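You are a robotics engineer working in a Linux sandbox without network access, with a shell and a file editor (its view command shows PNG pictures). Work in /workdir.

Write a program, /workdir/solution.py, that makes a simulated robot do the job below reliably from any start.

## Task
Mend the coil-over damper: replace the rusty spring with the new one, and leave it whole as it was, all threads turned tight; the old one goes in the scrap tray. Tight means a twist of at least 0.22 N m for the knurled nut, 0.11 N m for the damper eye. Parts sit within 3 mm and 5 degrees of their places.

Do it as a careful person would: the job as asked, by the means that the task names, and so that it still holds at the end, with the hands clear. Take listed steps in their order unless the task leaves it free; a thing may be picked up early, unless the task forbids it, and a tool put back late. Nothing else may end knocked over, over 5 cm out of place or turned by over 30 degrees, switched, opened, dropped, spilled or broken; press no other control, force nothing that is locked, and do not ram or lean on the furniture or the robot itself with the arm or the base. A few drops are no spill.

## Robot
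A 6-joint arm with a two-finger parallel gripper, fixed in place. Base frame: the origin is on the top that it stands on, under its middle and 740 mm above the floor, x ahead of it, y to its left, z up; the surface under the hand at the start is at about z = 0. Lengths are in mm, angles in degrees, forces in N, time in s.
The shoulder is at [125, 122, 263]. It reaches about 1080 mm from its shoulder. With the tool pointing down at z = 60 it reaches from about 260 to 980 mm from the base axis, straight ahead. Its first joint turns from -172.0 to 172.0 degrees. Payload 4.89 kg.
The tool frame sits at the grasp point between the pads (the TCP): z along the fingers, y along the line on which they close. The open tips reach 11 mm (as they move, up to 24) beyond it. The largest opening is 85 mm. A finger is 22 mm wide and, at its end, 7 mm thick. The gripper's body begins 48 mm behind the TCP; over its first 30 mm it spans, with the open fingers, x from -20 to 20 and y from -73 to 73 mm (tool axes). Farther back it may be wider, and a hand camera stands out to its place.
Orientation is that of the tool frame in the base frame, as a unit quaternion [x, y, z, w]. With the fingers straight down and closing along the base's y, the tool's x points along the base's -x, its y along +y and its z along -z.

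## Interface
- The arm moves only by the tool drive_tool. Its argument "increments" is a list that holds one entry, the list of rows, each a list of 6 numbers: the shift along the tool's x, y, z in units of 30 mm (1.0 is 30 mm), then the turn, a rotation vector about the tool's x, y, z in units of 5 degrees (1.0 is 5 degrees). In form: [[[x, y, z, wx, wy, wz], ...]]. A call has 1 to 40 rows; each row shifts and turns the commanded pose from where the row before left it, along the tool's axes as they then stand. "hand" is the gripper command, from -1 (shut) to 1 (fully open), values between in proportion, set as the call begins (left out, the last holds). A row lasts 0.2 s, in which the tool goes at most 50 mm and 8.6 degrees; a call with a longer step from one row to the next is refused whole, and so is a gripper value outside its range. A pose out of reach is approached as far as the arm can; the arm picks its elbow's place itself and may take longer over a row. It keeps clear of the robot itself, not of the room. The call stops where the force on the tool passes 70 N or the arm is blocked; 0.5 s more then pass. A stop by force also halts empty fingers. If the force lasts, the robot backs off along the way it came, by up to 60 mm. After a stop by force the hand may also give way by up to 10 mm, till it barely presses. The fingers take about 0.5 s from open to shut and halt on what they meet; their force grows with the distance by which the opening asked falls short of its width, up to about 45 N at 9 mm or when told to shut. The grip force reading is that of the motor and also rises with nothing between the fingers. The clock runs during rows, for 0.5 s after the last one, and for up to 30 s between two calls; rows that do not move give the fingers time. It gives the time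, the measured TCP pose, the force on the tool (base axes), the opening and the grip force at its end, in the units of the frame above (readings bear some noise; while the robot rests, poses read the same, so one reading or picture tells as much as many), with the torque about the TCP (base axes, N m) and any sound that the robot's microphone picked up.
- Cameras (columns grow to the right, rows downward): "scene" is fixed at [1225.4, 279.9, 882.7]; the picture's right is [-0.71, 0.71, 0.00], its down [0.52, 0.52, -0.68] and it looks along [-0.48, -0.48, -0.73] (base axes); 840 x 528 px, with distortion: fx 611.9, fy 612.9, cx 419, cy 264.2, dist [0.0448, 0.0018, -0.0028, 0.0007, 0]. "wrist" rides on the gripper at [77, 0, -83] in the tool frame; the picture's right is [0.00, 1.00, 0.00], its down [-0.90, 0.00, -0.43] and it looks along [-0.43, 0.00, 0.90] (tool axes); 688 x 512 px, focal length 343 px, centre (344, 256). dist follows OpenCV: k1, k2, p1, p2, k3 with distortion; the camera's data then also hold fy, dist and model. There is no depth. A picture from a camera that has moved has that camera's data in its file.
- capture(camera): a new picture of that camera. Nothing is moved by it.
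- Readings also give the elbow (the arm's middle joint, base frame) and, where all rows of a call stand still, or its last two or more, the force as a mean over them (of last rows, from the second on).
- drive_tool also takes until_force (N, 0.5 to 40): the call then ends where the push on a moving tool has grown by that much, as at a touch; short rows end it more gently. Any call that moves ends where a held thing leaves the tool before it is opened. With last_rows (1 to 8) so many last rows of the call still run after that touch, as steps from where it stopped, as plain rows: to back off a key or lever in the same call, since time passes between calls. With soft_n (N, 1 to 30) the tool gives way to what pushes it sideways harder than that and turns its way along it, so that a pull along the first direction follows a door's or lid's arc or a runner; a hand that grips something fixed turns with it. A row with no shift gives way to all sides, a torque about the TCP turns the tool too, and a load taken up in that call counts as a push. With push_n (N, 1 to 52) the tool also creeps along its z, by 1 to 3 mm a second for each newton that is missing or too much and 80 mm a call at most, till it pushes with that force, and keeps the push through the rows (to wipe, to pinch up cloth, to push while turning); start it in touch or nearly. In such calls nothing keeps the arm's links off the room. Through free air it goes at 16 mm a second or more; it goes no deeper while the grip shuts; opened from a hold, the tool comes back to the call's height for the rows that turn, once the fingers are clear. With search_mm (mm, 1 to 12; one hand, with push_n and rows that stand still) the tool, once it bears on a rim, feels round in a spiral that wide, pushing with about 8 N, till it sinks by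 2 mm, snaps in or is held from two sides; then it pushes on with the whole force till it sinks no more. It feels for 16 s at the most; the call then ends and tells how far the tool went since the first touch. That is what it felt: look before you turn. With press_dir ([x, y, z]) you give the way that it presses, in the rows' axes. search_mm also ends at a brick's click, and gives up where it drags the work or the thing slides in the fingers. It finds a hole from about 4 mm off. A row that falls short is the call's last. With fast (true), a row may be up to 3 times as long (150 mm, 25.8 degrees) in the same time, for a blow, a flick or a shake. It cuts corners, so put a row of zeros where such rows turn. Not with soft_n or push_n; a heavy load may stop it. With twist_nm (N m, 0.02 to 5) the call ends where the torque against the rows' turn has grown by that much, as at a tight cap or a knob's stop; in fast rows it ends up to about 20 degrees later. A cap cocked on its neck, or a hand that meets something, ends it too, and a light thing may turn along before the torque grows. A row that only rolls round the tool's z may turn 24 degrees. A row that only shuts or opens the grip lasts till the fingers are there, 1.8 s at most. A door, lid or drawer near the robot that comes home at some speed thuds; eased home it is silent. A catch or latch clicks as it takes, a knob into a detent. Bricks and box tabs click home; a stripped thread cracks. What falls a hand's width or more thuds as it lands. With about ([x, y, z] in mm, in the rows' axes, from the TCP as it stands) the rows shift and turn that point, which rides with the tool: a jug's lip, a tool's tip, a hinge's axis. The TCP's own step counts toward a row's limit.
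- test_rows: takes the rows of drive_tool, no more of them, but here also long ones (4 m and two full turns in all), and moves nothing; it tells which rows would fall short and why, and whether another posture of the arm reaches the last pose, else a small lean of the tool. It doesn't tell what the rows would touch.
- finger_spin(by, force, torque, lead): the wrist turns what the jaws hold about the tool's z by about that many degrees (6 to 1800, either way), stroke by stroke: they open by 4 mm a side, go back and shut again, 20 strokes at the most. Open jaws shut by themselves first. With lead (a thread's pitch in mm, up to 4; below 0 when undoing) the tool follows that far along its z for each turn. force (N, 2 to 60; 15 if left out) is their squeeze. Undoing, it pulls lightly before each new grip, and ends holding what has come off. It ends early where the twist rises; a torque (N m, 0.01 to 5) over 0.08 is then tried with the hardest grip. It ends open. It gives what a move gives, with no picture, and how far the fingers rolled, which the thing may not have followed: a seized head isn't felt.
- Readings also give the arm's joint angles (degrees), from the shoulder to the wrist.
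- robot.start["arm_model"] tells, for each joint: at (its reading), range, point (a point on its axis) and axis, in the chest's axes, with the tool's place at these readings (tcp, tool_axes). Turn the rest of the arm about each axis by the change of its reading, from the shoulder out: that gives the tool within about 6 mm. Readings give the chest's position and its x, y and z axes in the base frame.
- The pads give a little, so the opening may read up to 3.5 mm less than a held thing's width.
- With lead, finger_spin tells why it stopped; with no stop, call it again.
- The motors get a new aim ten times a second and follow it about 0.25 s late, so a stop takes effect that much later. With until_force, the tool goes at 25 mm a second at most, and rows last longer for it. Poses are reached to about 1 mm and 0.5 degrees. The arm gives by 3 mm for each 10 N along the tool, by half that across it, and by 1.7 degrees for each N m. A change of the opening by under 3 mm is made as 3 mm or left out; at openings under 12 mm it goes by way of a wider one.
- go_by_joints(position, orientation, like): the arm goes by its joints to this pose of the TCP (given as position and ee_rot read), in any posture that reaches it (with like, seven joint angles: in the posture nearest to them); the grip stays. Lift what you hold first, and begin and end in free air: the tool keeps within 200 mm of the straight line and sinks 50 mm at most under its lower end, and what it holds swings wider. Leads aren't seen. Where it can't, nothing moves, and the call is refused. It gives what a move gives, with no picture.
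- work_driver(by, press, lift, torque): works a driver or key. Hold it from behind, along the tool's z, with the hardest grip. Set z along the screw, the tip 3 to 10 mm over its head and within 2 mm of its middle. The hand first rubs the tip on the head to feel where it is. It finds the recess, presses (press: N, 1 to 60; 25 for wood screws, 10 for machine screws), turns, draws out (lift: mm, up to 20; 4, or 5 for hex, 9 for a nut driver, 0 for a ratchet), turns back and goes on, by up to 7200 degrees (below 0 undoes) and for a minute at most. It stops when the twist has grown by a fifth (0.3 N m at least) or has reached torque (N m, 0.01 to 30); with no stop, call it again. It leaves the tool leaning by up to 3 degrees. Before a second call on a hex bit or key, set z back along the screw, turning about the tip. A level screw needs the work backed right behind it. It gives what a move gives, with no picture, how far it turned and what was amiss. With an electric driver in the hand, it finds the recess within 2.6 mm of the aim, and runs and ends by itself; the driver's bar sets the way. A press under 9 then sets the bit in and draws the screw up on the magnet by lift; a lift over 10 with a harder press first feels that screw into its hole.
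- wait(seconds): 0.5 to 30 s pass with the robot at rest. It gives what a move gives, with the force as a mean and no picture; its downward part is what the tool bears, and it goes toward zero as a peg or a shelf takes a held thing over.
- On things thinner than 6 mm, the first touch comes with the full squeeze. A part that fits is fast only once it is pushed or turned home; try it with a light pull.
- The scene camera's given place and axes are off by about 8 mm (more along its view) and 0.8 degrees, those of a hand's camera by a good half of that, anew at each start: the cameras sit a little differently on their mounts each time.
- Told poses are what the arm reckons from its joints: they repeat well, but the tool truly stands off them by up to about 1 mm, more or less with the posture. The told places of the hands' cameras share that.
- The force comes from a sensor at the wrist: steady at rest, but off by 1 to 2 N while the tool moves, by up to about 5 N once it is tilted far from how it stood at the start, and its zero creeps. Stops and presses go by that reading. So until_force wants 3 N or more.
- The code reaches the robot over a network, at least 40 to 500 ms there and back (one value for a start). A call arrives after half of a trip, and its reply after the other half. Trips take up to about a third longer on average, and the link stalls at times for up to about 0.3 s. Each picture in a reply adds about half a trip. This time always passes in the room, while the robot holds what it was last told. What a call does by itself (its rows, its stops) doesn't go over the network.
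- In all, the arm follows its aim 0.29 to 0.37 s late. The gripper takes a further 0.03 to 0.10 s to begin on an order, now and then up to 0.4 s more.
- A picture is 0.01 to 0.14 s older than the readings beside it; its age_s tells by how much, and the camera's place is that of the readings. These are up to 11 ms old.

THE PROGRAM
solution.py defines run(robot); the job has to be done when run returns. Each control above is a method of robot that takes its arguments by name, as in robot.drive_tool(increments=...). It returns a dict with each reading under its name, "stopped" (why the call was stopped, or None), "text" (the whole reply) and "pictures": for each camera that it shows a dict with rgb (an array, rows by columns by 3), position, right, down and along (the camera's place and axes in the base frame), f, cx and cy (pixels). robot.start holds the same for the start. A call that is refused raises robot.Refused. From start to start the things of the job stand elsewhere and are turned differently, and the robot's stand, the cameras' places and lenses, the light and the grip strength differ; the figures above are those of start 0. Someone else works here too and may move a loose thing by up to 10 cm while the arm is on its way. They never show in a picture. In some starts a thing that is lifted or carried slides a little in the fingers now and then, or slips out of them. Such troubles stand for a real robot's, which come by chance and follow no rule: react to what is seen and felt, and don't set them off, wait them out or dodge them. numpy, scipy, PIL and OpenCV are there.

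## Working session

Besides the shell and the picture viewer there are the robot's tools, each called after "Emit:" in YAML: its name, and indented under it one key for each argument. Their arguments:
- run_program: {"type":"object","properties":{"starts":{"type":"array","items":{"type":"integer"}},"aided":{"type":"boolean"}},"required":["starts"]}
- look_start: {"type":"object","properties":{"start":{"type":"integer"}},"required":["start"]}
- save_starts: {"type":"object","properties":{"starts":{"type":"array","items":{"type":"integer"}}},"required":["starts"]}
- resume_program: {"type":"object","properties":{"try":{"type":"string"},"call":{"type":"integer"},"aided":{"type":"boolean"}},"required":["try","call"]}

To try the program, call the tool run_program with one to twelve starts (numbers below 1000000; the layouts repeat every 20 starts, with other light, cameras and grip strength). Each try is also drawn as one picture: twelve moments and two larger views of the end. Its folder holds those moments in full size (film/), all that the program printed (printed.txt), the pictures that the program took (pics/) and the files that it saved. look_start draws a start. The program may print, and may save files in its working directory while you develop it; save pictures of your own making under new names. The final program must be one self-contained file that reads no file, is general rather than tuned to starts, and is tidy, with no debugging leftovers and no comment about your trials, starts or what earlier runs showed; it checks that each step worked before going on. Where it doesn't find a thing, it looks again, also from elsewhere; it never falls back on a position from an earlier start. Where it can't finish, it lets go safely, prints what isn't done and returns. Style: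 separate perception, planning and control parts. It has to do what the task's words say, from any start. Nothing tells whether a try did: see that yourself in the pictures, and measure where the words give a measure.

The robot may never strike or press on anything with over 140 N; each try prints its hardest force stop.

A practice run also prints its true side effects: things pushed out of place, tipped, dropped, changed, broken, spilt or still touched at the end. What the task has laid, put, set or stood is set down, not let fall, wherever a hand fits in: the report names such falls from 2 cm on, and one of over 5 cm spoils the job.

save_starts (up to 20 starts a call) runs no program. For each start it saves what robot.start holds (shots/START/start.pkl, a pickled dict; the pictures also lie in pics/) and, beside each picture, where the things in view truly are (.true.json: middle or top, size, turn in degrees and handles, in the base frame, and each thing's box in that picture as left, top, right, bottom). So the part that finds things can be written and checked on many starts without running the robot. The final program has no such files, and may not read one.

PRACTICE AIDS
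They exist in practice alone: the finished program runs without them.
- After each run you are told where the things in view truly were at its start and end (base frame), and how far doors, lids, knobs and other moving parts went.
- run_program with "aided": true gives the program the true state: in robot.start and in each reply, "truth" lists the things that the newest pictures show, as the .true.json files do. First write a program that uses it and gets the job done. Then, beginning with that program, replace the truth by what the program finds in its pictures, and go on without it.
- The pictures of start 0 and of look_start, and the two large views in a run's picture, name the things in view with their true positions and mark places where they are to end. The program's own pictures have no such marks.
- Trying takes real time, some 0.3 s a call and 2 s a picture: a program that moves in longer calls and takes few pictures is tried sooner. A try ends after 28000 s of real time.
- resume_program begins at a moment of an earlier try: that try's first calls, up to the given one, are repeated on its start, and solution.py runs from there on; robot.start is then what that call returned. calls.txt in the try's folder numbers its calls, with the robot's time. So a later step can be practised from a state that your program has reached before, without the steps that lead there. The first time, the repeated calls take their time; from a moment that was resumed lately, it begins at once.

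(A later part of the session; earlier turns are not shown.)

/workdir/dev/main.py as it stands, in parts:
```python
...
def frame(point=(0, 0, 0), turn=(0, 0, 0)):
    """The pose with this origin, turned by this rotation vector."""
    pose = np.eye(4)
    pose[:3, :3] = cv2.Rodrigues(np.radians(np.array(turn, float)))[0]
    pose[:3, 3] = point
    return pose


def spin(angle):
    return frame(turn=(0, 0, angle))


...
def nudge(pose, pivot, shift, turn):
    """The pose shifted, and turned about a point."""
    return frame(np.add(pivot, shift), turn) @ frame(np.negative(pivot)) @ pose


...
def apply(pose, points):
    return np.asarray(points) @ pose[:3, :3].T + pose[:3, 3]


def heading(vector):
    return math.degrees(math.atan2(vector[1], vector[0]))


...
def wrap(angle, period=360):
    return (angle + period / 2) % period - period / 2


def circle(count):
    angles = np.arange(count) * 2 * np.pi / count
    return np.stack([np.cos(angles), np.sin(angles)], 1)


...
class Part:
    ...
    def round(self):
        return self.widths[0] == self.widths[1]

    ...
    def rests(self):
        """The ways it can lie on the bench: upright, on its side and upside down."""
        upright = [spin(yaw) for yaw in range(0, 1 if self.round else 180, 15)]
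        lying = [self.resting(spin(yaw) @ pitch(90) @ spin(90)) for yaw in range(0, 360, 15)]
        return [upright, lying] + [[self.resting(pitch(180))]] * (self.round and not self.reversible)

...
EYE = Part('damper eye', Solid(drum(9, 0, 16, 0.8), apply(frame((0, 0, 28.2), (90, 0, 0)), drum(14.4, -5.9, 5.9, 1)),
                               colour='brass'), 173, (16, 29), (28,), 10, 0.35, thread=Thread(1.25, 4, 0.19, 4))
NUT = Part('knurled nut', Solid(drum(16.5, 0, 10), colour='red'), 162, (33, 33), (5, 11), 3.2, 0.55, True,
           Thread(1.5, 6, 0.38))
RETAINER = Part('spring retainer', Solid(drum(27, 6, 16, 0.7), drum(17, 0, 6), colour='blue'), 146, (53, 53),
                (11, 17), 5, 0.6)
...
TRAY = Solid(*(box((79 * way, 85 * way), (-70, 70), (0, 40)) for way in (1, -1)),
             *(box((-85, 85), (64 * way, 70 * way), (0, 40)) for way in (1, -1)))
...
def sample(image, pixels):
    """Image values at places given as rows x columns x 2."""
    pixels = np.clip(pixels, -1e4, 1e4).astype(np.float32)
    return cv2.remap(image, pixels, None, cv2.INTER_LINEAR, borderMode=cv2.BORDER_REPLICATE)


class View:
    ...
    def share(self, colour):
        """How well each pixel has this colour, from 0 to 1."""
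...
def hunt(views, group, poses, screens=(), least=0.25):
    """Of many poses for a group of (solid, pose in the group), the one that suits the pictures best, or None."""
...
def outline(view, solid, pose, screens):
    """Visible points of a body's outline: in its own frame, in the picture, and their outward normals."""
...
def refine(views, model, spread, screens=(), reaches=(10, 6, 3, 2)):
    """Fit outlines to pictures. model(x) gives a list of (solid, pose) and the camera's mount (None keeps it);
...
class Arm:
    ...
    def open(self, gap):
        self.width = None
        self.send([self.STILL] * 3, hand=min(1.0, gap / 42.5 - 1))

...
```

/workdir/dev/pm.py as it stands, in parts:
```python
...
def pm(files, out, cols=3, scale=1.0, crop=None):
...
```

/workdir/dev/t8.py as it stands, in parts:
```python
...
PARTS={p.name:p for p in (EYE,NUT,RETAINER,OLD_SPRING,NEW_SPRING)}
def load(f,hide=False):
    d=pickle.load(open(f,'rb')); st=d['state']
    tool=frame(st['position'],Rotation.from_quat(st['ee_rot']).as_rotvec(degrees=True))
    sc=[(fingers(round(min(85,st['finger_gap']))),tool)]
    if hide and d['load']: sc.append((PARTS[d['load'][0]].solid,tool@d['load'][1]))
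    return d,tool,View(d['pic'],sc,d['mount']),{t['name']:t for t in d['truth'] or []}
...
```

```bash
cd /workdir && grep -v '^      #' runs/012_start17/log.txt | cut -c1-200 | sed -n 150,330p | grep -v 'measure_hold\|check_hold' | head -120
```

```text
  tray_moved(rusty spring) -> False [0.1s] TRUE [617.0, -840.0, 100.0] yaw -172.0 tilt 1 err [-0.8, -0.4, 0.6]
  lower(rusty spring) -> True [0.0s] TRUE [617.0, -840.0, 49.0] yaw -172.0 tilt 1 err [-1.1, -0.3, 0.6] foot 4.4
  settle() -> (<[616.7, -840.2, 4.0] head -115.2 tilt 0.0>, 0.93) [0.0s]
  recheck(rusty spring) -> 0.84 [0.1s] TRUE [618.0, -840.0, 49.0] yaw -171.0 tilt 0 err [-1.3, -0.2, -0.0]
  settle() -> (<[619.4, -834.6, -0.0] head 134.2 tilt 0.0>, 0.92) [0.0s]
  find_tray() -> <[619.4, -834.6, -0.0] head 134.2 tilt 0.0> [0.1s]
  tray_moved() -> False [0.1s]
  scrap(rusty spring) -> None [3.0s] TRUE [618.0, -840.0, 49.0] yaw -171.0 tilt 0 err [-1.3, -0.2, -0.0]
== fit (new spring) at call 248
  transfer(new spring) -> Plan(tool=<[316.1, -494.7, 84.9] yaw -60 lean [-0.0, -0.0]> gap=76) [0.1s]
  transfer(new spring) -> Plan(tool=<[316.1, -494.7, 84.9] yaw -60 lean [-0.0, -0.0]> gap=76) [0.1s]
  settle() -> (<[316.1, -494.7, 0.0] head -0.0 tilt 0.0>, 0.00) [0.0s]
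  settle() -> (<[316.6, -410.5, 0.0] head 1.5 tilt 0.0>, 1.00) [0.0s]
  find_part(new spring) -> (<[316.6, -410.5, 0.0] head 1.5 tilt 0.0>, 1.00) [0.0s]
  recheck(new spring) -> 84.22 [0.1s] TRUE [316.0, -411.0, 45.0] yaw -142.0 tilt 0 err [0.6, 0.5, 0.0]
  transfer(new spring) -> Plan(tool=<[316.6, -410.5, 84.9] yaw -60 lean [-0.0, -0.0]> gap=76) [0.1s]
  settle() -> (<[316.0, -411.2, 0.0] head -0.2 tilt 0.0>, 0.99) [0.0s]
  recheck(new spring) -> 0.98 [0.1s] TRUE [316.0, -411.0, 45.0] yaw -142.0 tilt 0 err [0.0, -0.2, 0.0]
  transfer(new spring) -> Plan(tool=<[316.0, -411.2, 84.9] yaw -60 lean [-0.0, -0.0]> gap=76) [0.1s]
  settle() -> (<[316.2, -411.5, 0.0] head 0.9 tilt 0.0>, 0.96) [0.0s]
  recheck(new spring) -> 0.35 [0.1s] TRUE [316.0, -411.0, 45.0] yaw -142.0 tilt 0 err [0.2, -0.5, 0.0]
  take(new spring) -> None [0.9s] TRUE [316.0, -411.0, 69.0] yaw -142.0 tilt 0 err [-0.3, -1.2, -0.4]
  choose(new spring) -> <[462.3, -682.9, 62.0] head -165.6 tilt 0.0> [0.0s] TRUE [316.0, -411.0, 69.0] yaw -142.0 tilt 0 err [-0.3, -1.2, -0.4]
  carry(new spring) -> None [0.4s] TRUE [463.0, -682.0, 237.0] yaw -157.0 tilt 1 err [-0.9, -0.8, -0.2]
  lower(new spring) -> True [0.0s] TRUE [463.0, -683.0, 107.0] yaw -157.0 tilt 1 err [-0.5, -0.9, 0.2] foot 62.0
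  settle() -> (<[461.8, -683.7, 63.0] head -166.1 tilt 0.3>, 1.00) [0.0s]
  fit(new spring) -> None [1.4s] TRUE [463.0, -684.0, 107.0] yaw -158.0 tilt 0 err [-1.0, 0.4, 1.0]
== fit (spring retainer) at call 270
  transfer(spring retainer) -> Plan(tool=<[450.6, -592.5, 26.4] yaw -74 lean [-0.0, -0.0]> gap=79) [0.2s]
  transfer(spring retainer) -> Plan(tool=<[450.6, -592.5, 26.4] yaw -74 lean [-0.0, -0.0]> gap=79) [0.1s]
  settle() -> (<[451.3, -592.8, 0.0] head 0.1 tilt 0.0>, 0.56) [0.0s]
  settle() -> (<[451.2, -592.3, 0.0] head 4.4 tilt 0.0>, 0.63) [0.0s]
  find_part(spring retainer) -> (<[451.2, -592.3, 0.0] head 4.4 tilt 0.0>, 0.63) [0.0s]
  recheck(spring retainer) -> 0.61 [0.1s] TRUE [451.0, -592.0, 9.0] yaw 150.0 tilt 3 err [0.2, -0.3, -1.0]
  transfer(spring retainer) -> Plan(tool=<[451.2, -592.3, 26.4] yaw -74 lean [-0.0, -0.0]> gap=79) [0.2s]
  settle() -> (<[451.4, -594.5, 0.0] head -2.6 tilt 0.0>, 0.55) [0.0s]
  settle() -> (<[451.4, -594.5, 0.0] head 0.5 tilt 0.0>, 0.56) [0.0s]
  find_part(spring retainer) -> (<[451.4, -594.5, 0.0] head 0.5 tilt 0.0>, 0.56) [0.0s]
  !! recheck: the spring retainer is not where it was
  !! take: the spring retainer is not where it was
  !! fit: the spring retainer is not where it was
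== recover () at call 276
  recover() -> None [0.0s]
== fit (spring retainer) at call 279
== inspect (spring retainer, [448.7, -594.7, 8.0]) at call 281
  settle() -> (<[450.5, -592.6, 0.0] head -2.2 tilt 0.0>, 0.99) [0.0s]
  settle() -> (<[469.0, -574.1, 27.0] head -45.1 tilt 90.0>, 0.24) [0.0s]
  settle() -> (<[450.4, -594.3, 16.0] yaw -0 lean [-0.0, -0.0]>, 0.55) [0.0s]
  find_part(spring retainer) -> (<[450.5, -592.6, 0.0] head -2.2 tilt 0.0>, 0.99) [0.6s]
  settle() -> (<[450.6, -592.7, 0.8] head -1.4 tilt 2.3>, 0.99) [0.1s]
  inspect(spring retainer) -> True [0.8s] TRUE [451.0, -592.0, 9.0] yaw 150.0 tilt 3 err [-0.5, -0.6, -1.0]
  transfer(spring retainer) -> Plan(tool=<[450.5, -592.6, 26.4] yaw -62 lean [-0.0, -0.0]> gap=79) [0.1s]
  transfer(spring retainer) -> Plan(tool=<[450.5, -592.6, 26.4] yaw -62 lean [-0.0, -0.0]> gap=79) [0.1s]
  settle() -> (<[451.3, -592.5, 0.0] head -2.8 tilt 0.0>, 0.66) [0.0s]
  settle() -> (<[451.2, -592.2, 0.0] head 0.9 tilt 0.0>, 0.66) [0.0s]
  find_part(spring retainer) -> (<[451.2, -592.2, 0.0] head 0.9 tilt 0.0>, 0.66) [0.0s]
  recheck(spring retainer) -> 0.75 [0.1s] TRUE [451.0, -592.0, 9.0] yaw 150.0 tilt 3 err [0.3, -0.5, -1.0]
  transfer(spring retainer) -> Plan(tool=<[451.3, -592.5, 26.4] yaw -62 lean [-0.0, -0.0]> gap=79) [0.1s]
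  settle() -> (<[451.2, -592.1, 0.0] head -1.7 tilt 0.0>, 0.60) [0.0s]
  settle() -> (<[451.4, -592.8, 0.0] head -1.3 tilt 0.0>, 0.30) [0.0s]
  find_part(spring retainer) -> (<[451.4, -592.8, 0.0] head -1.3 tilt 0.0>, 0.30) [0.0s]
  !! recheck: the spring retainer is not where it was
  !! take: the spring retainer is not where it was
  !! fit: the spring retainer is not where it was
== recover () at call 291
  recover() -> None [0.0s]
== fit (spring retainer) at call 294
== inspect (spring retainer, [448.8, -595.0, 8.0]) at call 296
  settle() -> (<[450.7, -592.5, 0.0] head -1.8 tilt 0.0>, 0.99) [0.0s]
  settle() -> (<[465.4, -570.0, 27.0] head -34.8 tilt 90.0>, 0.26) [0.0s]
  settle() -> (<[450.6, -594.2, 16.0] yaw 2 lean [-0.0, -0.0]>, 0.58) [0.0s]
  find_part(spring retainer) -> (<[450.7, -592.5, 0.0] head -1.8 tilt 0.0>, 0.99) [0.5s]
  settle() -> (<[450.6, -592.5, 0.8] head -1.4 tilt 1.9>, 0.99) [0.1s]
  inspect(spring retainer) -> True [0.7s] TRUE [451.0, -592.0, 9.0] yaw 150.0 tilt 3 err [-0.3, -0.5, -1.0]
  transfer(spring retainer) -> Plan(tool=<[450.7, -592.5, 26.4] yaw -62 lean [-0.0, -0.0]> gap=79) [0.1s]
  transfer(spring retainer) -> Plan(tool=<[450.7, -592.5, 26.4] yaw -62 lean [-0.0, -0.0]> gap=79) [0.1s]
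  settle() -> (<[451.2, -592.3, 0.0] head -3.3 tilt 0.0>, 0.72) [0.0s]
  recheck(spring retainer) -> 0.55 [0.1s] TRUE [451.0, -592.0, 9.0] yaw 150.0 tilt 3 err [0.2, -0.3, -1.0]
  transfer(spring retainer) -> Plan(tool=<[451.2, -592.3, 26.4] yaw -62 lean [-0.0, -0.0]> gap=79) [0.1s]
  settle() -> (<[451.4, -592.4, 0.0] head 0.4 tilt 0.0>, 0.59) [0.0s]
  settle() -> (<[451.1, -591.9, 0.0] head -3.2 tilt 0.0>, 0.56) [0.0s]
  find_part(spring retainer) -> (<[451.1, -591.9, 0.0] head -3.2 tilt 0.0>, 0.56) [0.0s]
  !! recheck: the spring retainer is not where it was
  !! take: the spring retainer is not where it was
  !! fit: the spring retainer is not where it was
== recover () at call 306
  recover() -> None [0.0s]
== fit (spring retainer) at call 309
== inspect (spring retainer, [448.7, -594.8, 8.0]) at call 311
  settle() -> (<[450.7, -592.6, 0.0] head -0.7 tilt 0.0>, 0.99) [0.0s]
  settle() -> (<[468.9, -574.1, 27.0] head -45.6 tilt 90.0>, 0.27) [0.0s]
  settle() -> (<[450.6, -594.3, 16.0] yaw -0 lean [-0.0, -0.0]>, 0.55) [0.0s]
  find_part(spring retainer) -> (<[450.7, -592.6, 0.0] head -0.7 tilt 0.0>, 0.99) [0.5s]
  settle() -> (<[450.7, -592.5, 1.2] head -2.7 tilt 1.8>, 0.99) [0.1s]
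  inspect(spring retainer) -> True [0.7s] TRUE [451.0, -592.0, 9.0] yaw 150.0 tilt 3 err [-0.3, -0.6, -1.0]
  transfer(spring retainer) -> Plan(tool=<[450.7, -592.6, 26.4] yaw -61 lean [-0.0, -0.0]> gap=79) [0.1s]
  transfer(spring retainer) -> Plan(tool=<[450.7, -592.6, 26.4] yaw -61 lean [-0.0, -0.0]> gap=79) [0.1s]
  settle() -> (<[450.8, -592.2, 0.0] head 0.4 tilt 0.0>, 0.67) [0.0s]
  settle() -> (<[450.9, -592.3, 0.0] head 0.5 tilt 0.0>, 0.66) [0.0s]
  find_part(spring retainer) -> (<[450.9, -592.3, 0.0] head 0.5 tilt 0.0>, 0.66) [0.0s]
  recheck(spring retainer) -> 0.45 [0.1s] TRUE [451.0, -592.0, 9.0] yaw 150.0 tilt 3 err [-0.2, -0.2, -1.0]
  transfer(spring retainer) -> Plan(tool=<[450.8, -592.2, 26.4] yaw -61 lean [-0.0, -0.0]> gap=79) [0.1s]
  settle() -> (<[451.3, -592.2, 0.0] head 4.0 tilt 0.0>, 0.59) [0.0s]
  settle() -> (<[451.4, -592.3, 0.0] head -1.0 tilt 0.0>, 0.58) [0.0s]
  find_part(spring retainer) -> (<[451.4, -592.3, 0.0] head -1.0 tilt 0.0>, 0.58) [0.0s]
  !! recheck: the spring retainer is not where it was
  !! take: the spring retainer is not where it was
  !! fit: the spring retainer is not where it was
== recover () at call 321
  recover() -> None [0.0s]
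== fit (spring retainer) at call 324
== inspect (spring retainer, [448.4, -594.7, 8.0]) at call 326
  settle() -> (<[450.7, -592.7, 0.0] head -3.7 tilt 0.0>, 0.99) [0.0s]
  settle() -> (<[467.9, -572.9, 27.0] head -43.5 tilt 90.0>, 0.24) [0.0s]
  settle() -> (<[450.5, -594.2, 16.0] yaw 0 lean [-0.0, -0.0]>, 0.54) [0.0s]
  find_part(spring retainer) -> (<[450.7, -592.7, 0.0] head -3.7 tilt 0.0>, 0.99) [0.5s]
  settle() -> (<[450.7, -592.8, 0.7] head -5.0 tilt 2.7>, 0.99) [0.1s]
  inspect(spring retainer) -> True [0.8s] TRUE [451.0, -592.0, 9.0] yaw 150.0 tilt 3 err [-0.3, -0.7, -1.0]
  transfer(spring retainer) -> Plan(tool=<[450.7, -592.7, 26.4] yaw -64 lean [-0.0, -0.0]> gap=79) [0.1s]
  transfer(spring retainer) -> Plan(tool=<[450.7, -592.7, 26.4] yaw -64 lean [-0.0, -0.0]> gap=79) [0.1s]
```

```bash
cd /workdir && grep -n 'fit (damper eye' runs/012_start7/log.txt | head; awk '/== fit \(damper eye/{f=1} f' runs/012_start7/log.txt | grep -v '^      #[0-9]* t=' | cut -c1-200 | head -120
```

```text
648:== fit (damper eye) at call 392
683:== fit (damper eye) at call 406
729:== fit (damper eye) at call 428
775:== fit (damper eye) at call 448
831:== fit (damper eye) at call 472
== fit (damper eye) at call 392
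  transfer(damper eye) -> None [0.0s]
== rearrange (damper eye) at call 392
  transfer(damper eye) -> Plan(tool=<[681.2, 29.2, 27.6] yaw 119 lean [-14.0, 26.0]> gap=55) [0.3s]
  transfer(damper eye) -> Plan(tool=<[681.2, 29.2, 27.6] yaw 119 lean [-14.0, 26.0]> gap=55) [0.3s]
      #395 picture v073
  settle() -> (<[664.1, 58.8, 9.0] head 29.1 tilt 90.0>, 0.88) [0.0s]
  recheck(damper eye) -> 0.88 [0.0s] TRUE [674.0, 41.0, 9.0] yaw -151.0 tilt 93 err [0.5, -0.8, -0.0]
  transfer(damper eye) -> Plan(tool=<[681.0, 28.5, 27.6] yaw 119 lean [-15.0, 26.0]> gap=55) [0.2s]
      #398 picture v074
  settle() -> (<[664.0, 58.8, 9.0] head 29.6 tilt 90.0>, 0.75) [0.0s]
  recheck(damper eye) -> 0.30 [0.0s] TRUE [674.0, 41.0, 9.0] yaw -151.0 tilt 93 err [0.5, -0.7, -0.0]
      #401 picture v075
  measure_hold(damper eye) -> <[-21.8, -0.1, 33.2] yaw -270 lean [61.0, 0.0]> [0.1s]
  check_hold(damper eye) -> None [0.1s] TRUE [673.0, 41.0, 33.0] yaw -153.0 tilt 93 err [-0.1, -0.8, 0.4]
  take(damper eye) -> None [0.8s] TRUE [673.0, 41.0, 33.0] yaw -153.0 tilt 93 err [-0.1, -0.8, 0.4]
  !! choose: the damper eye cannot be brought there as it is held
  !! rearrange: the damper eye cannot be brought there as it is held
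  !! fit: the damper eye cannot be brought there as it is held
== recover () at call 401
  choose(damper eye) -> <[700.6, -10.8, 9.3] head -105.9 tilt 91.3> [0.0s] TRUE [673.0, 41.0, 33.0] yaw -153.0 tilt 93 err [-0.1, -0.8, 0.4]
  lower(damper eye) -> True [0.0s] TRUE [680.0, -6.0, 9.0] yaw 73.0 tilt 93 err [0.1, -0.0, 0.1] foot 0.2
  put_aside() -> None [0.1s]
  recover() -> None [0.1s]
== fit (damper eye) at call 406
      #408 picture v076
== inspect (damper eye, [680.1, -6.0, 9.0]) at call 408
      #410 picture v077
      #412 picture v078
  settle() -> (<[679.5, -8.6, -0.0] head 8.2 tilt 0.0>, 0.35) [0.0s]
  settle() -> (<[701.4, -12.6, 9.0] head -107.3 tilt 90.0>, 0.86) [0.0s]
  find_part(damper eye) -> (<[701.4, -12.6, 9.0] head -107.3 tilt 90.0>, 0.86) [0.3s]
  settle() -> (<[702.1, -12.5, 6.7] head -107.1 tilt 84.9>, 0.89) [0.0s]
  inspect(damper eye) -> True [0.5s] TRUE [680.0, -6.0, 9.0] yaw 73.0 tilt 93 err [1.1, -0.3, -0.0]
  transfer(damper eye) -> None [0.0s]
== rearrange (damper eye) at call 412
  transfer(damper eye) -> Plan(tool=<[665.6, -1.5, 26.2] yaw -17 lean [43.0, -13.0]> gap=55) [0.0s]
  transfer(damper eye) -> Plan(tool=<[665.6, -1.5, 26.2] yaw -17 lean [43.0, -13.0]> gap=55) [0.0s]
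      #415 picture v079
  settle() -> (<[699.8, -12.3, 9.0] head -107.4 tilt 90.0>, 0.90) [0.0s]
  recheck(damper eye) -> 1.63 [0.0s] TRUE [680.0, -6.0, 9.0] yaw 73.0 tilt 93 err [-0.5, 0.1, -0.0]
  transfer(damper eye) -> Plan(tool=<[664.1, -1.0, 26.2] yaw -17 lean [43.0, -13.0]> gap=55) [0.0s]
      #418 picture v080
  settle() -> (<[700.0, -13.3, 9.0] head -109.0 tilt 90.0>, 0.84) [0.0s]
  recheck(damper eye) -> 1.12 [0.0s] TRUE [680.0, -6.0, 9.0] yaw 73.0 tilt 93 err [-0.1, -0.4, 0.0]
      #421 picture v081
  measure_hold(damper eye) -> <[-15.3, 0.0, 38.1] yaw 90 lean [47.0, -0.0]> [0.1s]
  check_hold(damper eye) -> None [0.1s] TRUE [681.0, -7.0, 34.0] yaw 73.0 tilt 93 err [-1.6, 0.4, 0.3]
  take(damper eye) -> None [0.3s] TRUE [681.0, -7.0, 34.0] yaw 73.0 tilt 93 err [-1.6, 0.4, 0.3]
  choose(damper eye) -> <[670.2, 15.0, 0.0] head -105.0 tilt 0.0> [0.0s] TRUE [681.0, -7.0, 34.0] yaw 73.0 tilt 93 err [-1.6, 0.4, 0.3]
  ** DROP damper eye foot 44 at [676.   5.  90.]
  !! rearrange: the part slipped out of the fingers
  !! fit: the part slipped out of the fingers
== recover () at call 424
  recover() -> None [0.0s]
== fit (damper eye) at call 428
      #430 picture v082
== inspect (damper eye, [670.8, 49.4, 9.0]) at call 430
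      #432 picture v083
      #434 picture v084
  settle() -> (<[674.7, 47.1, 0.0] head 48.0 tilt 0.0>, 0.29) [0.0s]
  settle() -> (<[681.4, 26.6, 9.0] head -159.4 tilt 90.0>, 0.87) [0.0s]
  find_part(damper eye) -> (<[681.4, 26.6, 9.0] head -159.4 tilt 90.0>, 0.87) [0.3s]
  settle() -> (<[681.3, 26.9, 9.8] head -159.2 tilt 93.7>, 0.93) [0.0s]
  inspect(damper eye) -> True [0.5s] TRUE [673.0, 47.0, 9.0] yaw -159.0 tilt 93 err [0.9, -0.5, -0.0]
  transfer(damper eye) -> None [0.0s]
== rearrange (damper eye) at call 434
  transfer(damper eye) -> Plan(tool=<[668.2, 61.7, 26.2] yaw -69 lean [16.0, -42.0]> gap=55) [0.0s]
  transfer(damper eye) -> Plan(tool=<[668.2, 61.7, 26.2] yaw -69 lean [16.0, -42.0]> gap=55) [0.0s]
      #437 picture v085
  settle() -> (<[680.9, 28.1, 9.0] head -159.2 tilt 90.0>, 0.90) [0.0s]
  recheck(damper eye) -> 1.57 [0.0s] TRUE [673.0, 47.0, 9.0] yaw -159.0 tilt 93 err [0.4, 1.0, -0.0]
  transfer(damper eye) -> Plan(tool=<[667.6, 63.2, 26.2] yaw -69 lean [16.0, -42.0]> gap=55) [0.0s]
      #440 picture v086
  settle() -> (<[681.2, 28.9, 9.0] head -157.0 tilt 90.0>, 0.69) [0.0s]
  recheck(damper eye) -> 1.39 [0.0s] TRUE [673.0, 47.0, 9.0] yaw -159.0 tilt 93 err [-0.1, 1.5, -0.0]
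      #443 picture v087
  measure_hold(damper eye) -> <[-14.2, 0.7, 56.6] yaw 90 lean [31.0, -1.0]> [0.1s]
  !! check_hold: the damper eye has slid too far in the fingers
  !! take: the damper eye has slid too far in the fingers
  !! rearrange: the damper eye has slid too far in the fingers
  !! fit: the damper eye has slid too far in the fingers
== recover () at call 443
  choose(damper eye) -> <[701.2, -8.4, 9.0] head -99.1 tilt 89.9> [0.0s] TRUE [674.0, 47.0, 34.0] yaw -159.0 tilt 93 err [4.7, -11.6, -7.3]
  lower(damper eye) -> True [0.0s] TRUE [668.0, -4.0, 9.0] yaw -100.0 tilt 93 err [12.7, -1.4, -7.3] foot -7.4
  put_aside() -> None [0.1s]
  recover() -> None [0.1s]
== fit (damper eye) at call 448
      #450 picture v088
== inspect (damper eye, [665.7, -5.4, 9.0]) at call 450
      #452 picture v089
      #454 picture v090
  settle() -> (<[667.6, -6.8, -0.0] head 15.9 tilt 0.0>, 0.41) [0.0s]
  settle() -> (<[689.8, -7.6, 9.0] head -98.7 tilt 90.0>, 0.86) [0.0s]
  find_part(damper eye) -> (<[689.8, -7.6, 9.0] head -98.7 tilt 90.0>, 0.86) [0.3s]
  settle() -> (<[689.8, -7.7, 9.2] head -99.4 tilt 92.6>, 0.91) [0.0s]
  inspect(damper eye) -> True [0.5s] TRUE [668.0, -4.0, 9.0] yaw -100.0 tilt 93 err [0.8, -0.3, -0.0]
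  transfer(damper eye) -> None [0.0s]
== rearrange (damper eye) at call 454
  transfer(damper eye) -> Plan(tool=<[652.7, -1.9, 26.2] yaw -9 lean [44.0, -7.0]> gap=55) [0.0s]
  transfer(damper eye) -> Plan(tool=<[652.7, -1.9, 26.2] yaw -9 lean [44.0, -7.0]> gap=55) [0.0s]
      #457 picture v091
  settle() -> (<[688.3, -7.4, 9.0] head -99.3 tilt 90.0>, 0.90) [0.0s]
  recheck(damper eye) -> 1.70 [0.1s] TRUE [668.0, -4.0, 9.0] yaw -100.0 tilt 93 err [-0.7, 0.0, -0.0]
  transfer(damper eye) -> Plan(tool=<[651.3, -1.3, 26.2] yaw -9 lean [44.0, -7.0]> gap=55) [0.0s]
      #460 picture v092
  settle() -> (<[687.7, -8.1, 9.0] head -100.9 tilt 90.0>, 0.78) [0.0s]
  recheck(damper eye) -> 1.06 [0.1s] TRUE [668.0, -4.0, 9.0] yaw -100.0 tilt 93 err [-1.2, -0.1, -0.0]
      #463 picture v093
  measure_hold(damper eye) -> <[-14.2, -0.0, 40.0] yaw -270 lean [45.0, -0.0]> [0.1s]
  check_hold(damper eye) -> None [0.1s] TRUE [669.0, -4.0, 33.0] yaw -100.0 tilt 93 err [-1.2, 0.2, -0.6]
  take(damper eye) -> None [0.3s] TRUE [669.0, -4.0, 33.0] yaw -100.0 tilt 93 err [-1.2, 0.2, -0.6]
  choose(damper eye) -> <[670.2, 15.0, 0.0] head -105.0 tilt 0.0> [0.0s] TRUE [669.0, -4.0, 33.0] yaw -100.0 tilt 93 err [-1.2, 0.2, -0.6]
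      #465 picture v094
  measure_hold(damper eye) -> <[-11.8, -0.0, 44.1] yaw -270 lean [40.0, 0.0]> [0.1s]
  check_hold(damper eye) -> None [0.1s] TRUE [670.0, 15.0, 61.0] yaw -106.0 tilt 3 err [-2.5, 0.4, -0.5]
      #467 picture v095
  measure_hold(damper eye) -> <[-20.2, 2.7, 63.7] yaw 91 lean [35.0, -3.0]> [0.1s]
  !! check_hold: the damper eye has slid too far in the fingers
  !! carry: the damper eye has slid too far in the fingers
```

```bash
cd /workdir && cat dev/pm.py; cat dev/t8.py; grep -n 'picture\|recheck' runs/012_start17/log.txt | awk -F: '$1>430' | cut -c1-120 | head -30
```

```text
import sys, pickle, numpy as np, cv2
def pm(files, out, cols=3, scale=1.0, crop=None):
    ims=[]
    for f in files:
        im=pickle.load(open(f,'rb'))['pic']['rgb'] if isinstance(f,str) else f
        if crop: im=im[crop[1]:crop[3],crop[0]:crop[2]]
        im=cv2.resize(im,None,fx=scale,fy=scale,interpolation=cv2.INTER_AREA if scale<1 else cv2.INTER_CUBIC)
        ims.append(im)
    h=max(i.shape[0] for i in ims); w=max(i.shape[1] for i in ims)
    W=np.zeros((h*((len(ims)+cols-1)//cols),w*cols,3),np.uint8)
    for i,im in enumerate(ims): W[(i//cols)*h:(i//cols)*h+im.shape[0],(i%cols)*w:(i%cols)*w+im.shape[1]]=im
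    cv2.imwrite(out,W[...,::-1])
if __name__=='__main__':
    crop=None if sys.argv[4]=='-' else list(map(int,sys.argv[4].split(',')))
    pm(sys.argv[5:],sys.argv[1],int(sys.argv[2]),float(sys.argv[3]),crop)
import sys,pickle,glob,time
sys.path.insert(0,'dev')
from main import *
PARTS={p.name:p for p in (EYE,NUT,RETAINER,OLD_SPRING,NEW_SPRING)}
def load(f,hide=False):
    d=pickle.load(open(f,'rb')); st=d['state']
    tool=frame(st['position'],Rotation.from_quat(st['ee_rot']).as_rotvec(degrees=True))
    sc=[(fingers(round(min(85,st['finger_gap']))),tool)]
    if hide and d['load']: sc.append((PARTS[d['load'][0]].solid,tool@d['load'][1]))
    return d,tool,View(d['pic'],sc,d['mount']),{t['name']:t for t in d['truth'] or []}
if __name__=='__main__':
  for r in sys.argv[1:]:
    for f in sorted(glob.glob(f'runs/{r}/v*.pkl')):
        d,tool,v,T=load(f)
        if not d['load']: continue
        part=PARTS[d['load'][0]]; t=time.time(); h=measure_hold(v,part,tool,d['load'][1])
        tr=T.get(part.name)
        out=f"{f[5:]} {part.name} err {np.round(apply(tool@h,part.solid.middle)-tr['centre'],1)} tilt {tilt(tool@h):.1f}/{tr.get('tilt')} {time.time()-t:.2f}"
        if part is OLD_SPRING and 'scrap tray' in T:
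            d['load']=(part.name,h); v=View(d['pic'],v.screens+[(part.solid,tool@h)],d['mount'])
            p=find_tray([v],d['things']['tray'][:3,3],140,[])
            out+=f" z {tool[2,3]:.0f} tray {None if p is None else np.round(p[:2,3]-T['scrap tray'].get('top',T['scrap tray'].get('centre'))[:2])}"
        print(out)
432:      #261 picture v056
436:      #263 picture v057
447:      #270 picture v058
455:      #273 picture v059
459:  recheck(spring retainer) -> 0.61 [0.1s] TRUE [451.0, -592.0, 9.0] yaw 150.0 tilt 3 err [0.2, -0.3, -1.0]
463:      #276 picture v060
467:  !! recheck: the spring retainer is not where it was
477:      #281 picture v061
480:      #283 picture v062
482:      #285 picture v063
493:      #288 picture v064
497:  recheck(spring retainer) -> 0.75 [0.1s] TRUE [451.0, -592.0, 9.0] yaw 150.0 tilt 3 err [0.3, -0.5, -1.0]
501:      #291 picture v065
505:  !! recheck: the spring retainer is not where it was
515:      #296 picture v066
518:      #298 picture v067
520:      #300 picture v068
531:      #303 picture v069
533:  recheck(spring retainer) -> 0.55 [0.1s] TRUE [451.0, -592.0, 9.0] yaw 150.0 tilt 3 err [0.2, -0.3, -1.0]
537:      #306 picture v070
541:  !! recheck: the spring retainer is not where it was
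551:      #311 picture v071
554:      #313 picture v072
556:      #315 picture v073
567:      #318 picture v074
571:  recheck(spring retainer) -> 0.45 [0.1s] TRUE [451.0, -592.0, 9.0] yaw 150.0 tilt 3 err [-0.2, -0.2, -1.0]
575:      #321 picture v075
579:  !! recheck: the spring retainer is not where it was
589:      #326 picture v076
592:      #328 picture v077
```

```bash
cd /workdir && python dev/pm.py /tmp/a.png 3 0.7 - runs/012_start17/v059.pkl runs/012_start17/v060.pkl runs/012_start17/v065.pkl runs/012_start7/v087.pkl runs/012_start7/v094.pkl runs/012_start7/v095.pkl
```

```text
(no output)
```

View /tmp/a.png

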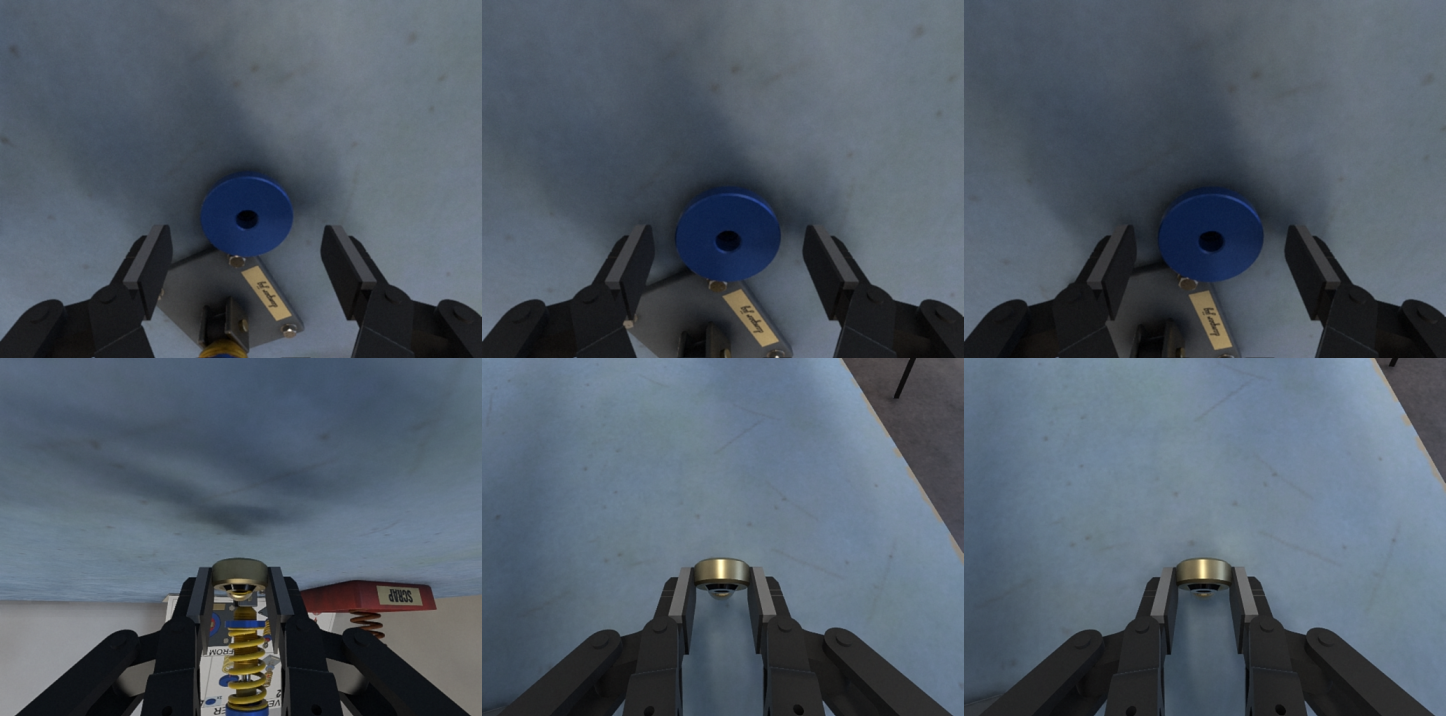

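```bash
cd /workdir && cat > dev/t10.py <<'EOF'
import sys,glob
sys.path.insert(0,'dev')
from t8 import *
import main
from pm import pm
ims=[]
for f in ['runs/012_start17/v060.pkl','runs/012_start17/v065.pkl']:
    d,tool,v,T=load(f)
    along,across=np.moveaxis(v.tint@spin(135)[:2,:2].astype(np.float32),-1,0)
    print(np.round(along[240:330:6,350],2))
    ims+= [d['pic']['rgb'],np.dstack([(v.share('blue')*255).astype(np.uint8)]*3),np.dstack([(along*170).clip(0,255).astype(np.uint8)]*3)]
pm(ims,'/tmp/a.png',3,0.6)
# distribution of saturation inside / outside the retainer over all logged pictures
rows=[]
for f in sorted(glob.glob('runs/01[0-2]*/v*.pkl')):
    d=pickle.load(open(f,'rb'))
    T={t['name']:t for t in d['truth'] or []}
    t=T.get('spring retainer')
    if not t or 'centre' not in t or t.get('tilt',0)>4 or 'dist' in d['pic']: continue
    if norm(np.array(t['centre'])-d['pic']['position'])>260: continue
    d,tool,v,T=load(f)
    pose=frame(np.array(t['centre'])-(0,0,8))
    pts,px,n=outline(v,RETAINER.solid,pose,[])
    if len(pts)<30: continue
    along=(v.tint@spin(135)[:2,:2].astype(np.float32))[...,0].copy()
    i=sample(along,(px-6*n)[None])[0]; o=sample(along,(px+6*n)[None])[0]
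    rows.append((f[5:16],*np.percentile(i,(15,50)),*np.percentile(o,(50,85))))
for k in sorted({r[0] for r in rows}):
    a=np.array([r[1:] for r in rows if r[0]==k]); print(k,len(a),'inside p15 min/med',np.round([a[:,0].min(),np.median(a[:,0])],2),'inside med min',a[:,1].min().round(2),'outside p85 med/max',np.round([np.median(a[:,3]),a[:,3].max()],2))
EOF
python dev/t10.py
```

```text
[0.28 0.29 0.3  0.29 0.36 0.83 0.85 0.96 0.98 0.98 0.97 0.98 0.97 1.01
 0.9 ]
[0.27 0.29 0.3  0.29 0.34 0.85 0.83 0.97 0.9  0.92 0.89 0.95 0.94 1.
 0.91]
010_start0/ 9 inside p15 min/med [-0.12  0.16] inside med min 0.66 outside p85 med/max [0.24 0.26]
010_start1/ 10 inside p15 min/med [0.01 0.71] inside med min 0.71 outside p85 med/max [0.23 0.26]
010_start8/ 9 inside p15 min/med [-0.19  0.21] inside med min 0.66 outside p85 med/max [0.24 0.28]
011_start0/ 25 inside p15 min/med [-0.84  0.66] inside med min 0.65 outside p85 med/max [0.23 0.25]
011_start1/ 12 inside p15 min/med [-0.81  0.65] inside med min 0.67 outside p85 med/max [0.21 0.26]
011_start15 31 inside p15 min/med [-0.88  0.67] inside med min 0.53 outside p85 med/max [0.21 0.26]
011_start8/ 25 inside p15 min/med [-0.79  0.73] inside med min 0.64 outside p85 med/max [0.25 0.32]
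012_start17 39 inside p15 min/med [-0.87  0.73] inside med min 0.64 outside p85 med/max [0.22 0.3 ]
012_start2/ 20 inside p15 min/med [-0.81  0.67] inside med min 0.66 outside p85 med/max [0.23 0.26]
012_start3/ 15 inside p15 min/med [-0.77  0.17] inside med min 0.64 outside p85 med/max [0.22 0.48]
012_start4/ 25 inside p15 min/med [-0.83  0.68] inside med min 0.3 outside p85 med/max [0.23 0.27]
012_start5/ 14 inside p15 min/med [-0.9  0.6] inside med min 0.24 outside p85 med/max [0.24 0.64]
012_start6/ 29 inside p15 min/med [-0.8   0.72] inside med min 0.64 outside p85 med/max [0.26 0.33]
012_start7/ 34 inside p15 min/med [-0.86  0.63] inside med min 0.59 outside p85 med/max [0.23 0.28]
012_start9/ 24 inside p15 min/med [-0.8   0.63] inside med min 0.66 outside p85 med/max [0.23 0.25]
```

View /tmp/a.png

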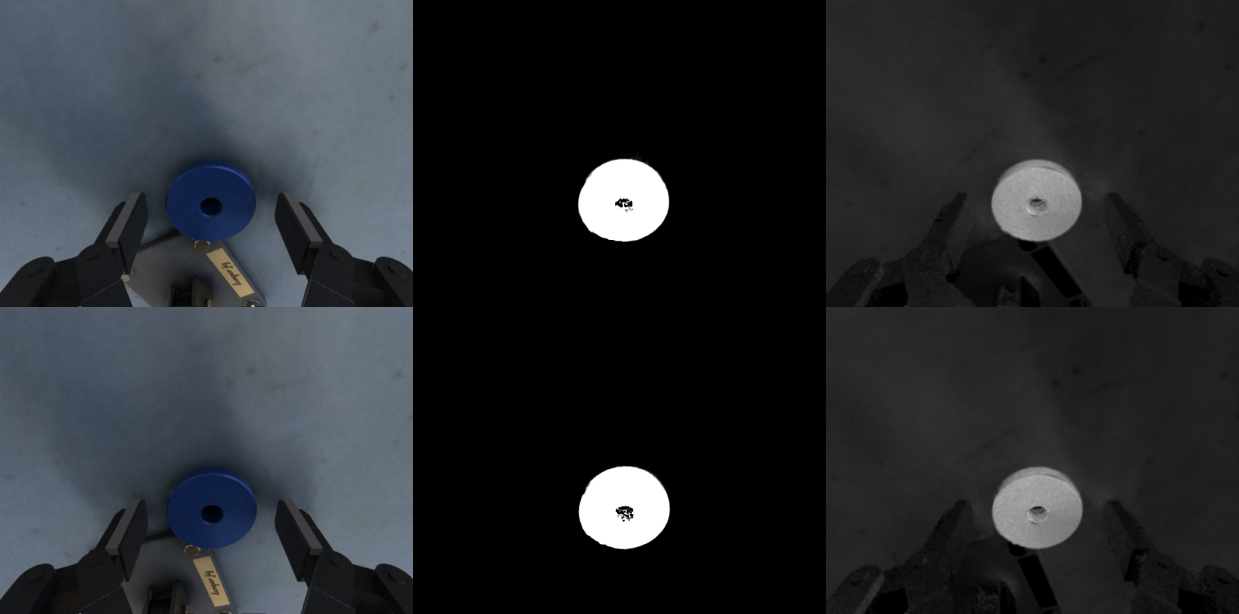

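```bash
cd /workdir && grep -n 'picture\|inspect' runs/012_start17/log.txt | sed -n 12,50p | cut -c1-110 | grep -A2 -B0 '607.4\|617.4'; cat > dev/t11.py <<'EOF'
import sys,glob
sys.path.insert(0,'dev')
from t8 import *
import main
def both(view,part,tool,hold):
    def slid(start, x):
        return nudge(start, (0, 0, 12), x[:3], (x[4], x[3], 0))
    def fit(start, askew):
        x, quality = refine([view], lambda x: ([(part.solid, tool @ slid(start, x))], None), (4, 0.3, 4, 3, askew), reaches=(24, 14, 8, 5, 3, 2))
        return slid(start, x), quality
    slides = itertools.product(range(-16, 17, 4), [0], range(-8, 29, 4), range(-24, 25, 6), (-6, 0, 6))
    guess = hunt([view], [(part.solid, np.eye(4))], np.array([tool @ slid(hold, x) for x in slides]))
    return fit(hold,0.05), (fit(inv(tool)@guess,4) if guess is not None else (hold,0))
for f in sorted(glob.glob('runs/01[0-2]*/v*.pkl')):
    d=pickle.load(open(f,'rb'))
    if not d['load']: continue
    d,tool,v,T=load(f); part=PARTS[d['load'][0]]; tr=T.get(part.name)
    if not tr: continue
    (n,qn),(fa,qf)=both(v,part,tool,d['load'][1])
    e=[norm(apply(tool@h,part.solid.middle)-tr['centre']) for h in (d['load'][1],n,fa)]
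    if max(e[:2])>2.6 or qf>qn+0.08 or qn<0.5: print(f[5:],part.name,'err prior/near/far',np.round(e,1),'q',round(qn,2),round(qf,2))
EOF
python dev/t11.py
```

```text
204:== inspect (knurled nut, [617.4, -747.1, 5.0]) at call 153
206:      #155 picture v017
208:      #157 picture v018
--
257:== inspect (knurled nut, [607.4, -742.1, 16.5]) at call 179
259:      #181 picture v030
261:      #183 picture v031
010_start1/v033.pkl rusty spring err prior/near/far [3.6 0.8 9.9] q 0.54 0.55
010_start1/v046.pkl rusty spring err prior/near/far [5.5 1.  2.7] q 0.74 0.91
010_start1/v052.pkl rusty spring err prior/near/far [4.1 0.7 0.5] q 0.67 0.98
010_start8/v050.pkl rusty spring err prior/near/far [22.  14.   2.5] q 0.23 0.52
010_start8/v051.pkl rusty spring err prior/near/far [22.2 14.   2.9] q 0.21 0.54
010_start8/v052.pkl rusty spring err prior/near/far [22.4 25.   2.8] q 0.25 0.44
010_start8/v053.pkl rusty spring err prior/near/far [21.9 24.3  3. ] q 0.23 0.47
010_start8/v054.pkl rusty spring err prior/near/far [22.4 25.   3.2] q 0.25 0.44
010_start8/v055.pkl rusty spring err prior/near/far [22.5 25.6  3.2] q 0.25 0.49
010_start8/v056.pkl rusty spring err prior/near/far [22.3 25.1  2.7] q 0.25 0.49
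010_start8/v057.pkl rusty spring err prior/near/far [22.6 25.5  2.9] q 0.26 0.42
010_start8/v058.pkl rusty spring err prior/near/far [23.9 25.3  3.3] q 0.12 0.47
010_start8/v059.pkl rusty spring err prior/near/far [23.9 25.   1.1] q 0.13 0.66
011_start8/v056.pkl damper eye err prior/near/far [ 0.4  0.3 22.5] q 0.45 0.51
012_start4/v011.pkl damper eye err prior/near/far [ 0.5  0.4 16.4] q 0.47 0.4
012_start5/v010.pkl damper eye err prior/near/far [ 0.6  0.6 14.5] q 0.46 0.35
012_start6/v027.pkl rusty spring err prior/near/far [ 6.7  1.5 20. ] q 0.9 0.3
012_start6/v068.pkl damper eye err prior/near/far [ 1.7  1.4 16.7] q 0.44 0.48
012_start7/v047.pkl spring retainer err prior/near/far [0.8 3.8 6.2] q 0.65 0.55
012_start7/v048.pkl spring retainer err prior/near/far [4.4 1.7 4.5] q 0.81 0.66
012_start7/v087.pkl damper eye err prior/near/far [ 0.8  2.2 14.5] q 0.47 0.64
012_start7/v093.pkl damper eye err prior/near/far [ 2.1  1.4 13.3] q 0.45 0.55
012_start7/v095.pkl damper eye err prior/near/far [ 2.3  3.6 22.5] q 0.38 0.77
012_start7/v102.pkl damper eye err prior/near/far [ 0.4  0.7 30.8] q 0.51 0.62
012_start7/v103.pkl damper eye err prior/near/far [ 0.9  0.4 24.7] q 0.46 0.46
012_start9/v064.pkl damper eye err prior/near/far [ 1.2  1.3 18.5] q 0.43 0.31
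```

```bash
cd /workdir && cat > dev/t12.py <<'EOF'
import sys,glob
sys.path.insert(0,'dev')
from t8 import *
from pm import pm
def draw(v,img,solid,pose,screens=(),col=(0,255,0)):
    pts,px,n=outline(v,solid,pose,list(screens))
    for p in px: cv2.circle(img,tuple(np.round(p).astype(int)),1,col,-1)
    return img
if __name__=='__main__':
    ims=[]
    for f in ['runs/012_start17/v030.pkl','runs/012_start17/v031.pkl']:
        d,tool,v,T=load(f)
        pose=frame((600.6,-738.9,16.5))@spin(30.2)@frame(turn=(90,0,0))
        for r in NUT.rests[1]:
            if abs(wrap(heading(r[:,0])-30))<8: pose=frame((600.6-r[0,3],-738.9-r[1,3],0))@r
        ims.append(draw(v,d['pic']['rgb'].copy(),NUT.solid,pose,[(TRAY,d['things']['tray'])]))
    for f in ['runs/012_start7/v095.pkl','runs/011_start8/v056.pkl']:
        d,tool,v,T=load(f)
        img=draw(v,d['pic']['rgb'].copy(),EYE.solid,tool@d['load'][1])
        img[:200,:240]=(v.share('brass')[220:420,220:460,None]*255)
        ims.append(img)
    pm(ims,'/tmp/a.png',2,1)
EOF
python dev/t12.py
```

```text
(no output)
```

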